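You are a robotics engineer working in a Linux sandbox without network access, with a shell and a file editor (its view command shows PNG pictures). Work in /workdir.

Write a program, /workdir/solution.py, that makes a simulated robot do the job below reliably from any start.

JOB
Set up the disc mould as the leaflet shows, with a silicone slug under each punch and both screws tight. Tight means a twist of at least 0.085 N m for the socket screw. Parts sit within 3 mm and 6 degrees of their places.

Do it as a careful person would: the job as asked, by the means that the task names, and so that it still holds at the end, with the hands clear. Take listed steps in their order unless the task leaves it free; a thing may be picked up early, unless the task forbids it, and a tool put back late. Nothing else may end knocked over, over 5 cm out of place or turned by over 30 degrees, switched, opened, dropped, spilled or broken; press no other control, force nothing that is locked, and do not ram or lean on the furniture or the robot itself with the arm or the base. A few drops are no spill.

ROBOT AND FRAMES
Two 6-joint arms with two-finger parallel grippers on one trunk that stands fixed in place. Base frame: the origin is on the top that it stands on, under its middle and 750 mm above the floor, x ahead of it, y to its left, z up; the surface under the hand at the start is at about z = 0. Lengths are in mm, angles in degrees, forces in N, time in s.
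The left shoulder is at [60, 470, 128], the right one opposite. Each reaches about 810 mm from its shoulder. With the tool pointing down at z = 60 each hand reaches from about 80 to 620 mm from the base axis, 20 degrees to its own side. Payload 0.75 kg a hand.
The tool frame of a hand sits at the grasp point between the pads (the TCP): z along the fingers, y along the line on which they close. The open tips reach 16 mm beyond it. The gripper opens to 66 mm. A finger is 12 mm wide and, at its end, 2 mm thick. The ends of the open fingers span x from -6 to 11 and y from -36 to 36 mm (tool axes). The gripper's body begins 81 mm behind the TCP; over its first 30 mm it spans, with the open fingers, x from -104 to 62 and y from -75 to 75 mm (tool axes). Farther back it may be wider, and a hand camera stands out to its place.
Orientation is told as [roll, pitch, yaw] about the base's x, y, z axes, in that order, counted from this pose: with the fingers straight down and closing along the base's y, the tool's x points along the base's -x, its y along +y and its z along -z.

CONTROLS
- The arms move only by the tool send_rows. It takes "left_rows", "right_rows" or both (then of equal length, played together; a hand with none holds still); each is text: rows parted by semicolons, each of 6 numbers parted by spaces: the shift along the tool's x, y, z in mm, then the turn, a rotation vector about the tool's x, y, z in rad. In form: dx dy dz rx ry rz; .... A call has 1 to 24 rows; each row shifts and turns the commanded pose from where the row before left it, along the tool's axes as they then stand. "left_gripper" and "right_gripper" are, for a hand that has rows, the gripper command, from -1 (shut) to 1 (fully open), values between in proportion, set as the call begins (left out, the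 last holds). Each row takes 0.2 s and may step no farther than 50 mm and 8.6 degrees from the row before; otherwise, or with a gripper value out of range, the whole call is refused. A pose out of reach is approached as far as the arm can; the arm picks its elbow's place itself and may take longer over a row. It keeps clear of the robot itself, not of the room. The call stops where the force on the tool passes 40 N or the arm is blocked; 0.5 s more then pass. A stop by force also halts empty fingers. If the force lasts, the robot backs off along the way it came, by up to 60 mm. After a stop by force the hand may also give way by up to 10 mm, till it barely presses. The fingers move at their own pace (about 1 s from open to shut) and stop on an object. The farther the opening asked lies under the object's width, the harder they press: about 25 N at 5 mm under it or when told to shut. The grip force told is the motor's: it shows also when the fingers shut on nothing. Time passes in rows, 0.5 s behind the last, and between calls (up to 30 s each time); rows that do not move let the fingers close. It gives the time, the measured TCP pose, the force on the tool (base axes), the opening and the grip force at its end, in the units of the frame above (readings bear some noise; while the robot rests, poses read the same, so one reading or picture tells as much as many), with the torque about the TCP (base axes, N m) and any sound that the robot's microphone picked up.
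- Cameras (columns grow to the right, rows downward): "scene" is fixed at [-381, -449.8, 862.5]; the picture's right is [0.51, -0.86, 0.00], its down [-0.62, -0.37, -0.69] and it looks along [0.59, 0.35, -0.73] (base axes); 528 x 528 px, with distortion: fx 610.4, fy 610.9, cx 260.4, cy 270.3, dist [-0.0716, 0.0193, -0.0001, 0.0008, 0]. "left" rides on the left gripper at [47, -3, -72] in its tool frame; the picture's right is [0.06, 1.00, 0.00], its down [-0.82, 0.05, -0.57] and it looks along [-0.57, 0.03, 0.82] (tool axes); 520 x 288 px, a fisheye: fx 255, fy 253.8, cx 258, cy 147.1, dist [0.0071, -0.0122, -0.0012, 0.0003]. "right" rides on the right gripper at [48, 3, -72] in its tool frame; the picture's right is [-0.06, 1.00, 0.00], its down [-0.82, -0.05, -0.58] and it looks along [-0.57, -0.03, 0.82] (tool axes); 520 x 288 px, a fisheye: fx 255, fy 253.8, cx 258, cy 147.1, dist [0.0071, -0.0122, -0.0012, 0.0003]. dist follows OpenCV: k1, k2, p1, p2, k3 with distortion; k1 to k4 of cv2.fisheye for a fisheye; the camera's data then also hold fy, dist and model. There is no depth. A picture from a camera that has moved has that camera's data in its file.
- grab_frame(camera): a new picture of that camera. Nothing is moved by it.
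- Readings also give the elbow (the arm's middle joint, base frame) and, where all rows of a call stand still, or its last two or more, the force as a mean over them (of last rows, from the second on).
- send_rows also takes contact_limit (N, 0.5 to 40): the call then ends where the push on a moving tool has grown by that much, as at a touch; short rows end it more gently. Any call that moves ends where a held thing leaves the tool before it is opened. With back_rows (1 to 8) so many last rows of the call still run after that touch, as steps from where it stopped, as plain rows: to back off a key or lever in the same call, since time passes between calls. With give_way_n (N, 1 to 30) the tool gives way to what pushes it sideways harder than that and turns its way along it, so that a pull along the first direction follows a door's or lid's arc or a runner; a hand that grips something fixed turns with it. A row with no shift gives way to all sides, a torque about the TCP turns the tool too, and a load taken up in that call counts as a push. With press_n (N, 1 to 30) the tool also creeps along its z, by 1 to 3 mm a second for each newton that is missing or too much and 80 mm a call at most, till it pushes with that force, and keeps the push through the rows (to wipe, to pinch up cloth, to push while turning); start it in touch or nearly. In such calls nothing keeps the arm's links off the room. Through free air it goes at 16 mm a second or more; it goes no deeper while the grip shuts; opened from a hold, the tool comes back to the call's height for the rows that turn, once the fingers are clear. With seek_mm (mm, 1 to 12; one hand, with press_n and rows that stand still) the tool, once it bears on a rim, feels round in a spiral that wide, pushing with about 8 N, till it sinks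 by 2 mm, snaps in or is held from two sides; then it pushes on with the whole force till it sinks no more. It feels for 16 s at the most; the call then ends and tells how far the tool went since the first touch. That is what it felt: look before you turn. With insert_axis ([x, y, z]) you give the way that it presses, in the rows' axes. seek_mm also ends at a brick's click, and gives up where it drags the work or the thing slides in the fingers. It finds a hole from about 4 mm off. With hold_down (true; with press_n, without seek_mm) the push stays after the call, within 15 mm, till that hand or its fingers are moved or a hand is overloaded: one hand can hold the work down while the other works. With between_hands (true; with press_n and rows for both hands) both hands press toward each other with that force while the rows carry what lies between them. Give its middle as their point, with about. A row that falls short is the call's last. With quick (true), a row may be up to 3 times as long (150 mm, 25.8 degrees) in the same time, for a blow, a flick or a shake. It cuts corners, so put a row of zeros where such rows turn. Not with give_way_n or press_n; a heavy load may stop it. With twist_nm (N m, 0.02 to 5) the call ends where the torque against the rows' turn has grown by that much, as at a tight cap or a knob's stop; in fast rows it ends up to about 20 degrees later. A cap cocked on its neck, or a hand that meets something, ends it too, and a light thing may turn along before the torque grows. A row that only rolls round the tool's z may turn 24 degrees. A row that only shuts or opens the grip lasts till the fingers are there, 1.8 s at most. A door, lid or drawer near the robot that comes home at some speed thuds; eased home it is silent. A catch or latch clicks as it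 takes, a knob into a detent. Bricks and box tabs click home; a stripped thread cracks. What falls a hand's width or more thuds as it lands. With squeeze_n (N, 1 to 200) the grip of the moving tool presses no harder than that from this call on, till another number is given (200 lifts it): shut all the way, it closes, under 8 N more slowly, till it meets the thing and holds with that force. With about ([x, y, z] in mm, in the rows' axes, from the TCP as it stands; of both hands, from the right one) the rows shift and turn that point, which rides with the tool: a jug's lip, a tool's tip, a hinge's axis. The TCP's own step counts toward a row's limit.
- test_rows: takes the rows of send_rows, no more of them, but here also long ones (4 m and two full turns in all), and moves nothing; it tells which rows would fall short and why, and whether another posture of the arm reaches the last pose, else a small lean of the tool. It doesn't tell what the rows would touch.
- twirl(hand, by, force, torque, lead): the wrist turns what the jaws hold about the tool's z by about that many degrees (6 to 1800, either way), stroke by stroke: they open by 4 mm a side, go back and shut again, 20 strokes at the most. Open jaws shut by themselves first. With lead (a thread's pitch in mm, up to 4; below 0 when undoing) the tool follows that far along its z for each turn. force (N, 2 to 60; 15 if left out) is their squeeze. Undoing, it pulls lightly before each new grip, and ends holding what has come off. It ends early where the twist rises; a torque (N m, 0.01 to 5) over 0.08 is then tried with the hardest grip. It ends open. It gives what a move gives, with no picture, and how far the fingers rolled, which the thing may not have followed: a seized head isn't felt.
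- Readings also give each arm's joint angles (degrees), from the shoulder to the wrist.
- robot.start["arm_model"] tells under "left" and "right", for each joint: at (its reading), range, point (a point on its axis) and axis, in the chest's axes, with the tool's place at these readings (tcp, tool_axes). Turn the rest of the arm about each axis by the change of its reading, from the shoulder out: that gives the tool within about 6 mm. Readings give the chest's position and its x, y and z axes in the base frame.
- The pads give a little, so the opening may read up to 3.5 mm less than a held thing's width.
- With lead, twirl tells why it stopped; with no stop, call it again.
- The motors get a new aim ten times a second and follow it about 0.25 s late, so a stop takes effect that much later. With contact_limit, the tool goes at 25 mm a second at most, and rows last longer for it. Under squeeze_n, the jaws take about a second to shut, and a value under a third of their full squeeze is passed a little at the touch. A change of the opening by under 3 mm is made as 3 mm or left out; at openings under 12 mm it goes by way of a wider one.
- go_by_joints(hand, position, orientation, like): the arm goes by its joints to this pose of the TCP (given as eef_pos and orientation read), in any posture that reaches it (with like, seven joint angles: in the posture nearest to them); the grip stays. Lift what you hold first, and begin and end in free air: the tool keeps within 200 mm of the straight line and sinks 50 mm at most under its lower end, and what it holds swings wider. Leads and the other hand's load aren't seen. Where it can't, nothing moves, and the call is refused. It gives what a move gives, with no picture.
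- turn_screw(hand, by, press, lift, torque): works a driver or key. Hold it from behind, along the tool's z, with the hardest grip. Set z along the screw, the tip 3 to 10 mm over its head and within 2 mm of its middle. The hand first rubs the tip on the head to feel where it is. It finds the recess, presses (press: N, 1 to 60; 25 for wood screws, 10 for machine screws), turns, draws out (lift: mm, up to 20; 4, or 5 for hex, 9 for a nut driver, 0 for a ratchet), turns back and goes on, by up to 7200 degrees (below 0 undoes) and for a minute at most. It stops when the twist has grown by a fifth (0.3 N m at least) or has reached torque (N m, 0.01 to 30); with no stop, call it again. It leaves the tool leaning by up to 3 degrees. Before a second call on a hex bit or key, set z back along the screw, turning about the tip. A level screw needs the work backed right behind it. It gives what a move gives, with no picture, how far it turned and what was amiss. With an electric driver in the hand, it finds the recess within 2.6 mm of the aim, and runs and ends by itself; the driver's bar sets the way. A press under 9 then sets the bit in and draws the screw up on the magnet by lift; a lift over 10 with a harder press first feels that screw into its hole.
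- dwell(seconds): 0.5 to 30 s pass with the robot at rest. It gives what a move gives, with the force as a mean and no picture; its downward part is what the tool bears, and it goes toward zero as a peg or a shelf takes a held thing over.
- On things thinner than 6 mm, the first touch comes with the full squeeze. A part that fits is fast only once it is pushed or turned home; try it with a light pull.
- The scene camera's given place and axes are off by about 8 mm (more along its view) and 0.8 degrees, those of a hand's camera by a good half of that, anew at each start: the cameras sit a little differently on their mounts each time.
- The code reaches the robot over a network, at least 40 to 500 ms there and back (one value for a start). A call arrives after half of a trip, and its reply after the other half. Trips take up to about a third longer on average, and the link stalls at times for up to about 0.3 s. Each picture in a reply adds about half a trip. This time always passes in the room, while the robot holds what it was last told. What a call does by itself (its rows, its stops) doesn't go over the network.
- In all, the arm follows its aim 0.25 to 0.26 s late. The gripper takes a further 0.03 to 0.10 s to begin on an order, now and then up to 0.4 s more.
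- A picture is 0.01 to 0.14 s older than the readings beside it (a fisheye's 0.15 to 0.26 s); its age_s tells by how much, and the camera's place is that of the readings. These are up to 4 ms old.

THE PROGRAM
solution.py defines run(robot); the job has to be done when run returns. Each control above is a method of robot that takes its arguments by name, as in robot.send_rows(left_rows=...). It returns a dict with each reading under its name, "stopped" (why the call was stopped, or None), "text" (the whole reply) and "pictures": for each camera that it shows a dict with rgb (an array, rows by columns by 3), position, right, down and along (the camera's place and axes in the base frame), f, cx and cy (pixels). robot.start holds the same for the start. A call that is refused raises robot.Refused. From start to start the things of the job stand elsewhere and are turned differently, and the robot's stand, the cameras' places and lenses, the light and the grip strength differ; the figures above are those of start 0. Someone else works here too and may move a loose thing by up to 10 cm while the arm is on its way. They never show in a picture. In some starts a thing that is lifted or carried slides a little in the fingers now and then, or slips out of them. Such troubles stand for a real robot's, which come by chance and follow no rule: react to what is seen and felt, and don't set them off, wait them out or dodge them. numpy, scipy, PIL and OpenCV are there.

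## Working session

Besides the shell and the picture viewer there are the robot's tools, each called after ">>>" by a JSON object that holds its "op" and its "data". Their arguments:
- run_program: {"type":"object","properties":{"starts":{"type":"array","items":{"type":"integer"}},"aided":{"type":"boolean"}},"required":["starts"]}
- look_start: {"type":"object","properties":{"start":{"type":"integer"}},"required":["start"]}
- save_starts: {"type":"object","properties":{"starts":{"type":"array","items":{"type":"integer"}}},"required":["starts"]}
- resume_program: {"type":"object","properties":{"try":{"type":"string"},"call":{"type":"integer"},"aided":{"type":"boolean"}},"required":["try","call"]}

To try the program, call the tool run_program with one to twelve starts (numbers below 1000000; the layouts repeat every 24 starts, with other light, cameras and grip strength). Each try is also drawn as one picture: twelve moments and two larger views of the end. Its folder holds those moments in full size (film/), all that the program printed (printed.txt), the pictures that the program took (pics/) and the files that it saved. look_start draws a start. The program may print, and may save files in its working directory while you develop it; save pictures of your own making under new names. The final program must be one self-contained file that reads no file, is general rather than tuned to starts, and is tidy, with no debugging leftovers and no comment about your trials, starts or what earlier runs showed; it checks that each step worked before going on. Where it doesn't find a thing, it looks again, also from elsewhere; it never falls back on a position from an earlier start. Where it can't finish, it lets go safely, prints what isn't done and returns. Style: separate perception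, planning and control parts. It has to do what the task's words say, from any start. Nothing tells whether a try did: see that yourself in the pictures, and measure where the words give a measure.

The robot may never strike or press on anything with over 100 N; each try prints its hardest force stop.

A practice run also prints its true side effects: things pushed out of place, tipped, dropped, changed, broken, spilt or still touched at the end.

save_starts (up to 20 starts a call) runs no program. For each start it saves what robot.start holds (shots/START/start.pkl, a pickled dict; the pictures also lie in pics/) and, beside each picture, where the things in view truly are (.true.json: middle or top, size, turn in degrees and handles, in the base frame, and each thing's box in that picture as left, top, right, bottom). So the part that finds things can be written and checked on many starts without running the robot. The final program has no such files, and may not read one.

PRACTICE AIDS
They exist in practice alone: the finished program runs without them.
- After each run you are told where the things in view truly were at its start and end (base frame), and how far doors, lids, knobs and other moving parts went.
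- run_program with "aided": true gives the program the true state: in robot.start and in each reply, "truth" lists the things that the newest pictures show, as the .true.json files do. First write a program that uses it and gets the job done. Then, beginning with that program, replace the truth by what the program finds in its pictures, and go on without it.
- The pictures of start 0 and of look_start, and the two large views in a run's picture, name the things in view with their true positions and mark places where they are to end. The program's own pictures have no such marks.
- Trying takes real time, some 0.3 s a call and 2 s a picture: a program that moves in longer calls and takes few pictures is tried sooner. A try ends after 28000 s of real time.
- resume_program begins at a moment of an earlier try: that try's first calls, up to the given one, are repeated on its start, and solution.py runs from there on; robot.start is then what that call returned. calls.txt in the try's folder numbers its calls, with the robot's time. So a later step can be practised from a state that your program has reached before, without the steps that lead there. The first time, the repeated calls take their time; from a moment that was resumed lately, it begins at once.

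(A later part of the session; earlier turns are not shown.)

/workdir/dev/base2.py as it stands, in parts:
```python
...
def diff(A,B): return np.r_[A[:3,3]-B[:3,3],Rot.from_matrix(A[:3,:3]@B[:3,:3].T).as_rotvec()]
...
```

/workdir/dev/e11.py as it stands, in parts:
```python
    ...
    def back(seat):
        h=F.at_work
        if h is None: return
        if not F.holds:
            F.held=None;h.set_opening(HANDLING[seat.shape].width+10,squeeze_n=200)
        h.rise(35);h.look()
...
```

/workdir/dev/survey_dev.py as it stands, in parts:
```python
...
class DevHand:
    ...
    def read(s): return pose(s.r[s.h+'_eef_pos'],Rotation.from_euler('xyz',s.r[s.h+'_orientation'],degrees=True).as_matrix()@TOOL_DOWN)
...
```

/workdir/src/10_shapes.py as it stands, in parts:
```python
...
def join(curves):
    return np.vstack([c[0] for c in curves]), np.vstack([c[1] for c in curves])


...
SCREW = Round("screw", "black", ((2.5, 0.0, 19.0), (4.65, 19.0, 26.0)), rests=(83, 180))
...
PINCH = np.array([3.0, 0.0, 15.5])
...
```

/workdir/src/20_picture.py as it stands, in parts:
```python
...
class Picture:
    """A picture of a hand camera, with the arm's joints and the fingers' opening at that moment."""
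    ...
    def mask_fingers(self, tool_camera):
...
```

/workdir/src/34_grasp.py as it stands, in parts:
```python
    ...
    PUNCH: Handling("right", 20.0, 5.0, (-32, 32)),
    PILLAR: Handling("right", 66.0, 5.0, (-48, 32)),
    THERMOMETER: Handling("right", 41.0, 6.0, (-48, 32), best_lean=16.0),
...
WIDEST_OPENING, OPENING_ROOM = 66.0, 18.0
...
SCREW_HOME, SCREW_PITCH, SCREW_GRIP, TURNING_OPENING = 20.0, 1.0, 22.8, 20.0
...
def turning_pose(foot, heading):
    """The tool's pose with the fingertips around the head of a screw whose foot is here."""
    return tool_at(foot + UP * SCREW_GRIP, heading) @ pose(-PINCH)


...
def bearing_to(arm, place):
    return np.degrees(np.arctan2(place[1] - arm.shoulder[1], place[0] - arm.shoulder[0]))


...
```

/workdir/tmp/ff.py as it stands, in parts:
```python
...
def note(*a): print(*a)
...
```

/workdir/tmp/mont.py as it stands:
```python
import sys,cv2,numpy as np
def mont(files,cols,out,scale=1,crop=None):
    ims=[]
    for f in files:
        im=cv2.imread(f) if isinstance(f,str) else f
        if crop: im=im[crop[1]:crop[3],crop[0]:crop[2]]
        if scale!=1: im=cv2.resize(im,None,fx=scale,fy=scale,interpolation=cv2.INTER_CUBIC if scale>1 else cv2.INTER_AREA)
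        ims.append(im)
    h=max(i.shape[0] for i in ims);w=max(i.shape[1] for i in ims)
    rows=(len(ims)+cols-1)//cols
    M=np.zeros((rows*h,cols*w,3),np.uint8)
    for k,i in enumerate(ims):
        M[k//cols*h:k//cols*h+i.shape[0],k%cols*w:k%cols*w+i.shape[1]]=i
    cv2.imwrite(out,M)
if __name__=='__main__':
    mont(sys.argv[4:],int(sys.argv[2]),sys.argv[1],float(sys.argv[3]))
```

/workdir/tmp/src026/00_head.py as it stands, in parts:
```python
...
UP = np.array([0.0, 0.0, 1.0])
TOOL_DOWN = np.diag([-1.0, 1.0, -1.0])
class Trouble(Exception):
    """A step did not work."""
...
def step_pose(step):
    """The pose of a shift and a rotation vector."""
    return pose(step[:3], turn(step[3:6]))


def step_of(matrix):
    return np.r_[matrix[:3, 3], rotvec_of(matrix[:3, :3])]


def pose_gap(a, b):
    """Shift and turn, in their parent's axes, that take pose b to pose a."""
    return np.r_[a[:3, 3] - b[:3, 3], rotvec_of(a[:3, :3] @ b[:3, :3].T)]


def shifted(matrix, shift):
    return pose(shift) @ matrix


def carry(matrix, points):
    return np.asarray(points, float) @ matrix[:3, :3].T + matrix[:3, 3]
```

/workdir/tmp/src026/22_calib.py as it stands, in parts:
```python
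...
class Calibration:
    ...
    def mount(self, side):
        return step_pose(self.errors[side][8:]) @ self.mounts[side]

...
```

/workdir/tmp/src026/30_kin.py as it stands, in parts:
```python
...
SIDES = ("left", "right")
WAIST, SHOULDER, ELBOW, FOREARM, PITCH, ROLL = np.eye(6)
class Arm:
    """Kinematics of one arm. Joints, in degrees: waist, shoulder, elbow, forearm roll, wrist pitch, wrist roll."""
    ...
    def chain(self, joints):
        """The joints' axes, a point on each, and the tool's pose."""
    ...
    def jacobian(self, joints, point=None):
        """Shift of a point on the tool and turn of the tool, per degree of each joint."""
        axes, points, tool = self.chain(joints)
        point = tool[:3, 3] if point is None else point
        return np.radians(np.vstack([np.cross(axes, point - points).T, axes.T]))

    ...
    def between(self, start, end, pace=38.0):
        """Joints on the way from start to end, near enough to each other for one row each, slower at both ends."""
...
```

```bash
cd /workdir && sed -i 's/PILLAR: Handling("right", 66.0/PILLAR: Handling("right", 58.0/' src/34_grasp.py && cat > src/50_hand.py <<'E'


# ======================================================================================================
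# Control: one hand
# ======================================================================================================

def read_pose(reply, side):
    angles = Rotation.from_euler("xyz", reply[f"{side}_orientation"], degrees=True)
    return pose(reply[f"{side}_eef_pos"], angles.as_matrix() @ TOOL_DOWN)


def rows_between(commands):
    return [step_of(inv(a) @ b) for a, b in zip(commands, commands[1:])]


class Hand:
    """Takes a hand to true poses. Its commands lead the soft joints by their sag and their friction."""

    FRICTION = np.array([0.17, 0.7, 0.33, 0.2, 0.25, 0.2])
    ROWS_PER_CALL = 24

    def __init__(self, robot, side, calibration):
        self.robot, self.side, self.calibration = robot, side, calibration
        self.arm = calibration.arms[side]
        self.reply = robot.start
        self.command = read_pose(self.reply, side)
        self.heading = np.zeros(6)
        self.held = None

    @property
    def joints(self):
        return self.arm.joints(read_pose(self.reply, self.side))

    @property
    def tool(self):
        return self.calibration.tool(self.side, self.joints)

    @property
    def opening(self):
        return self.reply[f"{self.side}_finger_gap"]

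    @property
    def squeeze(self):
        return self.reply[f"{self.side}_gripper_force"]

    @property
    def force(self):
        return np.array(self.reply[f"{self.side}_ft_force"])

    def grips(self, width):
        """Whether the shut fingers are on a thing of this width."""
        return -3.8 < self.opening - width < 1.8

    def call(self, control, **arguments):
        """Calls a control of the robot. Returns why it was stopped, if it was."""
        try:
            self.reply = control(**arguments)
        except self.robot.Refused as refusal:
            raise Trouble(f"the {self.side} arm refused a move: {refusal}") from None
        if self.reply["stopped"]:
            self.command = read_pose(self.reply, self.side)
        return self.reply["stopped"]

    def send(self, rows, **options):
        """Sends rows. Returns why they were stopped, if they were."""
        for first in range(0, len(rows), self.ROWS_PER_CALL):
            part = rows[first:first + self.ROWS_PER_CALL]
            text = "; ".join(" ".join(f"{value:.5f}" for value in row) for row in part)
            stopped = self.call(self.robot.send_rows, **{f"{self.side}_rows": text}, **options)
            if stopped:
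                return stopped
            for row in part:
                self.command = self.command @ step_pose(row)
        return None

    def insist(self, stopped):
        if stopped:
            raise Trouble(f"the {self.side} arm was {stopped}")

    def set_opening(self, opening):
        self.send(np.zeros((1, 6)), **{f"{self.side}_gripper": float(np.clip(2 * opening / WIDEST_OPENING - 1, -1, 1))})

    def command_for(self, joints):
        _, points, _ = self.arm.chain(joints)
        reach = norm((points[4] - points[1])[:2]) / 450
        return self.arm.tool(joints + np.array([0, -0.9 * reach, -0.47, 0, -0.15, 0]) + self.FRICTION * self.heading)

    def rows_along(self, path):
        """Rows that take the joint readings along a path."""
        before, commands = self.joints, [self.command]
        for joints in path:
            moves = np.abs(joints - before) > 0.04
            self.heading = np.where(moves, np.sign(joints - before), self.heading)
            before, start = np.where(moves, joints, before), commands[-1]
            step = step_of(inv(start) @ self.command_for(joints))
            count = int(max(norm(step[:3]) / 48, norm(step[3:]) / 0.147)) + 1
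            commands += [start @ step_pose(step * (k + 1) / count) for k in range(count)]
        return rows_between(commands)

    def follow(self, path):
        """Follows a path of joint readings, and comes to rest."""
        self.insist(self.send([*self.rows_along(path), np.zeros(6)]))

    def relax(self):
        """Commands the arm to stay where it is, so that it presses on nothing."""
        self.heading[:] = 0
        self.insist(self.send(self.rows_along([self.joints])))

    def regain_step(self):
        """Relaxes the arm by a command that is not a step from the last one, since a sum of rows drifts."""
        self.heading[:] = 0
        command = self.command_for(self.joints)
        angles = Rotation.from_matrix(command[:3, :3] @ TOOL_DOWN).as_euler("xyz", degrees=True)
        try:
            self.insist(self.call(self.robot.go_by_joints, hand=self.side, position=command[:3, 3].tolist(),
                                  orientation=angles.tolist(), like=self.reply[f"{self.side}_joint angles"]))
            self.command = command
        except Trouble:
            self.relax()

    def swing(self, *stations):
        """Goes through these joint readings in free air."""
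        self.regain_step()
        stations = (self.joints,) + stations
        self.follow([joints for a, b in zip(stations, stations[1:]) for joints in self.arm.between(a, b)])

    def slide(self, target, pace=12.0):
        """Goes straight to a true pose, by so many mm a row."""
        start = self.tool
        step = step_of(inv(start) @ target)
        count = int(max(norm(step[:3]), 200 * norm(step[3:])) / pace) + 1
        self.follow([self.calibration.joints(self.side, start @ step_pose(step * (k + 1) / count)) for k in range(count)])

    def rise(self, height):
        self.slide(shifted(self.tool, UP * height), 8)

    def turn_joints(self, turns, **options):
        """Turns the joints' commands by these degrees, one row each. The other joints keep theirs, and stay stuck.

        Returns why it was stopped, if it was.
        """
        aim, commands = self.arm.joints(self.command), [self.command]
        for change in turns:
            heading = np.where(np.abs(change) > 1e-6, np.sign(change), self.heading)
            aim = aim + change + 0.8 * self.FRICTION * (heading - self.heading)
            self.heading = heading
            commands.append(self.arm.tool(aim))
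        return self.send(rows_between(commands), **options)

    def nudge(self, *turns):
        self.insist(self.turn_joints(turns))

    def slopes(self, point):
        """Shift of a point of the tool, and turn of the tool, per degree of each joint."""
        tool = self.tool
        return self.arm.jacobian(self.arm.joints(tool), carry(tool, point))

    def home_in(self, target):
        """Takes the point between the fingertips to a place near by. Returns what it still misses by."""
        for attempt in range(6):
            miss, slopes = target - carry(self.tool, PINCH), self.slopes(PINCH)
            turns = steering(slopes, miss)
            turns *= norm(slopes[:3] * turns, axis=0) > 0.7 + 0.1 * attempt
            if not turns.any():
                break
            self.nudge(np.clip(0.7 * turns, -0.8, 0.8))
        if self.heading.any():
            self.relax()
        return norm(target - carry(self.tool, PINCH))

    def look(self):
        data = self.robot.grab_frame(camera=self.side)["pictures"][self.side]
        picture = Picture(data, self.side, self.joints, self.opening)
        if self.side in self.calibration.mounts:
            picture.mask_fingers(self.calibration.mount(self.side))
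        return picture
E
cat >> src/30_kin.py <<'E'


def steering(slopes, shift, yaw=None):
    """The turns of waist, shoulder and one wrist joint that make a small shift; with the roll, also a small yaw."""
    axes, roll = ([0, 1, 2], []) if yaw is None else ([0, 1, 2, 5], [5])
    joints = max(([0, 1, wrist, *roll] for wrist in (3, 4)), key=lambda set_: abs(np.linalg.det(slopes[np.ix_(axes, set_)])))
    turns = np.zeros(6)
    turns[joints] = np.linalg.solve(slopes[np.ix_(axes, joints)], np.r_[shift, 0, 0, yaw or 0][axes])
    return turns
E
cat > src/52_insert.py <<'E'


# ======================================================================================================
# Control: setting a held part into a hole, and turning a screw
# ======================================================================================================

class Probe:
    """Fine moves of a held part's foot, made with as few joints as will do.

    The force readings are too rough for light parts. A touch shows instead as a lag: the foot stays behind its
    command, and the soft arm presses with about 1.5 N for each millimetre of it. Sideways the wrist gives easily,
    so a chamfer guides the part.
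    """

    TOUCH = 3.0
    ENTRY = 2.6
    MOST_FORCE = 10.0

    def __init__(self, hand):
        self.hand, self.held = hand, hand.held
        self.free_lag = self.lag

    @property
    def pose(self):
        return self.hand.tool @ self.held.pose

    @property
    def height(self):
        return self.pose[2, 3]

    @property
    def lag(self):
        hand = self.hand
        return carry(hand.arm.tool(hand.joints) - hand.command, self.held.place)[2]

    @property
    def slopes(self):
        return self.hand.slopes(self.held.place)

    def bears(self, lag):
        """Whether the foot stays so far behind, or the force on it is more than friction accounts for."""
        return self.lag - self.free_lag > lag or self.hand.force[2] > self.MOST_FORCE

    def back_off(self):
        """Lifts the foot clear, by the shoulder alone."""
        height = self.height + 5
        for _ in range(8):
            if self.height > height:
                break
            self.hand.nudge(SHOULDER * 5 / self.slopes[2, 1])

    def enter(self, goal):
        """Comes down by the shoulder while waist and wrist steer. Tells whether the foot went in at the goal pose."""
        flat = isinstance(self.held.shape, Block)
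        self.free_lag, tolerance = np.inf, 0.6
        for _ in range(36):
            before, slopes, off = self.height, self.slopes, pose_gap(goal, self.pose)
            gap = -off[2]
            if gap < -self.ENTRY:
                return True
            if gap < 1.5 and not np.isfinite(self.free_lag):
                self.free_lag = self.lag
            if self.bears(self.TOUCH if gap < 1.5 else 2 * self.TOUCH):
                return False
            steer = steering(slopes, off[:3], off[5] if flat else None) * (1 - SHOULDER)
            miss = norm((slopes @ steer)[[0, 1, 5]] * (1, 1, 65 * flat))
            steers = miss > (0.4 if gap > 0.8 else 1.1)
            waits = gap < 4 and miss > tolerance and steers
            tolerance += 0.12 * waits
            down = 0 if waits else np.clip(gap - 2.5, 1.7, 3)
            self.hand.nudge(np.clip(0.6 * steer, -0.8, 0.8) * steers - SHOULDER * down / slopes[2, 1])
            note('     gap %.1f miss %.1f down %.1f lag %.1f' % (gap, miss, down, self.lag - self.free_lag), (self.pose - goal)[:3, 3], self.hand.force[2])  #DEV
            if down and goal[2, 3] + 0.8 < self.height < before - 0.8:
                self.free_lag = self.lag
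        return False

    def sink(self, height):
        """Goes straight down to a height, or until it bears on something."""
        for _ in range(40):
            if self.height < height or self.bears(self.TOUCH + 1):
                break
            self.hand.nudge(np.linalg.solve(self.slopes, np.r_[0, 0, -2.2, 0, 0, 0]))
        note('     sunk %.1f lag %.1f' % (self.height - height, self.lag - self.free_lag), self.hand.force[2])  #DEV

    def wiggle(self, radius, twist):
        """Leans round a circle by waist and wrist, and twists to and fro by some degrees."""
        slopes = self.slopes
        across, along = radius / norm(slopes[:2, 0]), radius / norm(slopes[:3, 4])
        offsets = [np.sin(angle / 4) * (WAIST * across * np.cos(angle) + PITCH * along * np.sin(angle)
                                        + ROLL * twist * np.sin(1.5 * angle)) for angle in np.linspace(0, 4 * np.pi, 17)]
        self.hand.nudge(*np.diff(offsets, axis=0))


class Turner:
    """Turns a screw with the fingertips, stroke by stroke. The wrist alone moves, so that the arm keeps its height."""

    def __init__(self, hand, foot, first, last):
        self.hand, self.foot, self.first, self.span = hand, foot, first, first - last

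    @property
    def start(self):
        return turning_pose(self.foot, self.first)

    @property
    def advance(self):
        """How far one stroke takes a free screw down."""
        return SCREW_PITCH * self.span / 360

    def roll(self, degrees, pace, **options):
        """Rolls clockwise around the point between the fingertips. Returns why it was stopped, if it was."""
        arm, count = self.hand.arm, int(abs(degrees) / pace) + 1
        path = [self.hand.joints]
        centre = carry(arm.tool(path[0]), PINCH)
        for _ in range(count):
            joints = path[-1] + ROLL * arm.sign * degrees / count
            point = carry(arm.tool(joints), PINCH)
            joints[3:5] += np.linalg.solve(arm.jacobian(joints, point)[:2, 3:5], (centre - point)[:2])
            path.append(joints)
        return self.hand.turn_joints([*np.diff(path, axis=0), np.zeros(6)], quick=pace > 8, **options)

    def stroke(self, pace, **options):
        """Grips the head, rolls, opens and rolls back. Tells whether the twist asked for has ended the roll."""
        hand = self.hand
        if norm(pose_gap(hand.tool, self.start)[:3]) > 4:
            hand.slide(self.start, 5)
        hand.regain_step()
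        miss = hand.home_in(carry(self.start, PINCH))
        hand.set_opening(0)
        gripped, self.squeeze, before = hand.grips(2 * SCREW.radius), hand.squeeze, hand.joints[5]
        was = hand.opening, carry(hand.tool, PINCH) - carry(self.start, PINCH)  #DEV
        stopped = gripped and self.roll(self.span, pace, **options)
        note('  stroke', pace, options, '%.1f' % miss, *was, self.squeeze, hand.opening, carry(hand.tool, PINCH) - carry(self.start, PINCH), 'turned %.0f' % abs(hand.joints[5] - before), stopped and stopped[:90])  #DEV
        if stopped:
            hand.relax()
        hand.set_opening(TURNING_OPENING)
        if not gripped:
            raise Absent("the fingers find no screw's head")
        hand.insist(self.roll((before - hand.joints[5]) * hand.arm.sign, 20))
        return "torque grew" in (stopped or "")
E
python - <<'E'
exec(open('/workdir/dev/off.py').read())
for s in SIDES:
    a=Arm(s);f=np.array([160,-20,20.])
    print(s,a.joints(turning_pose(f,bearing_to(a,f))),a.joints(turning_pose(f,bearing_to(a,f)-20)))
E
```

```text
left [78.47 33.67 73.12  0.   73.21 -0.  ] [ 78.58  33.63  73.18  -0.    73.18 -19.88]
right [77.47 26.23 85.86  0.   67.91  0.  ] [77.34 26.19 85.91  0.   67.89 19.87]
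```

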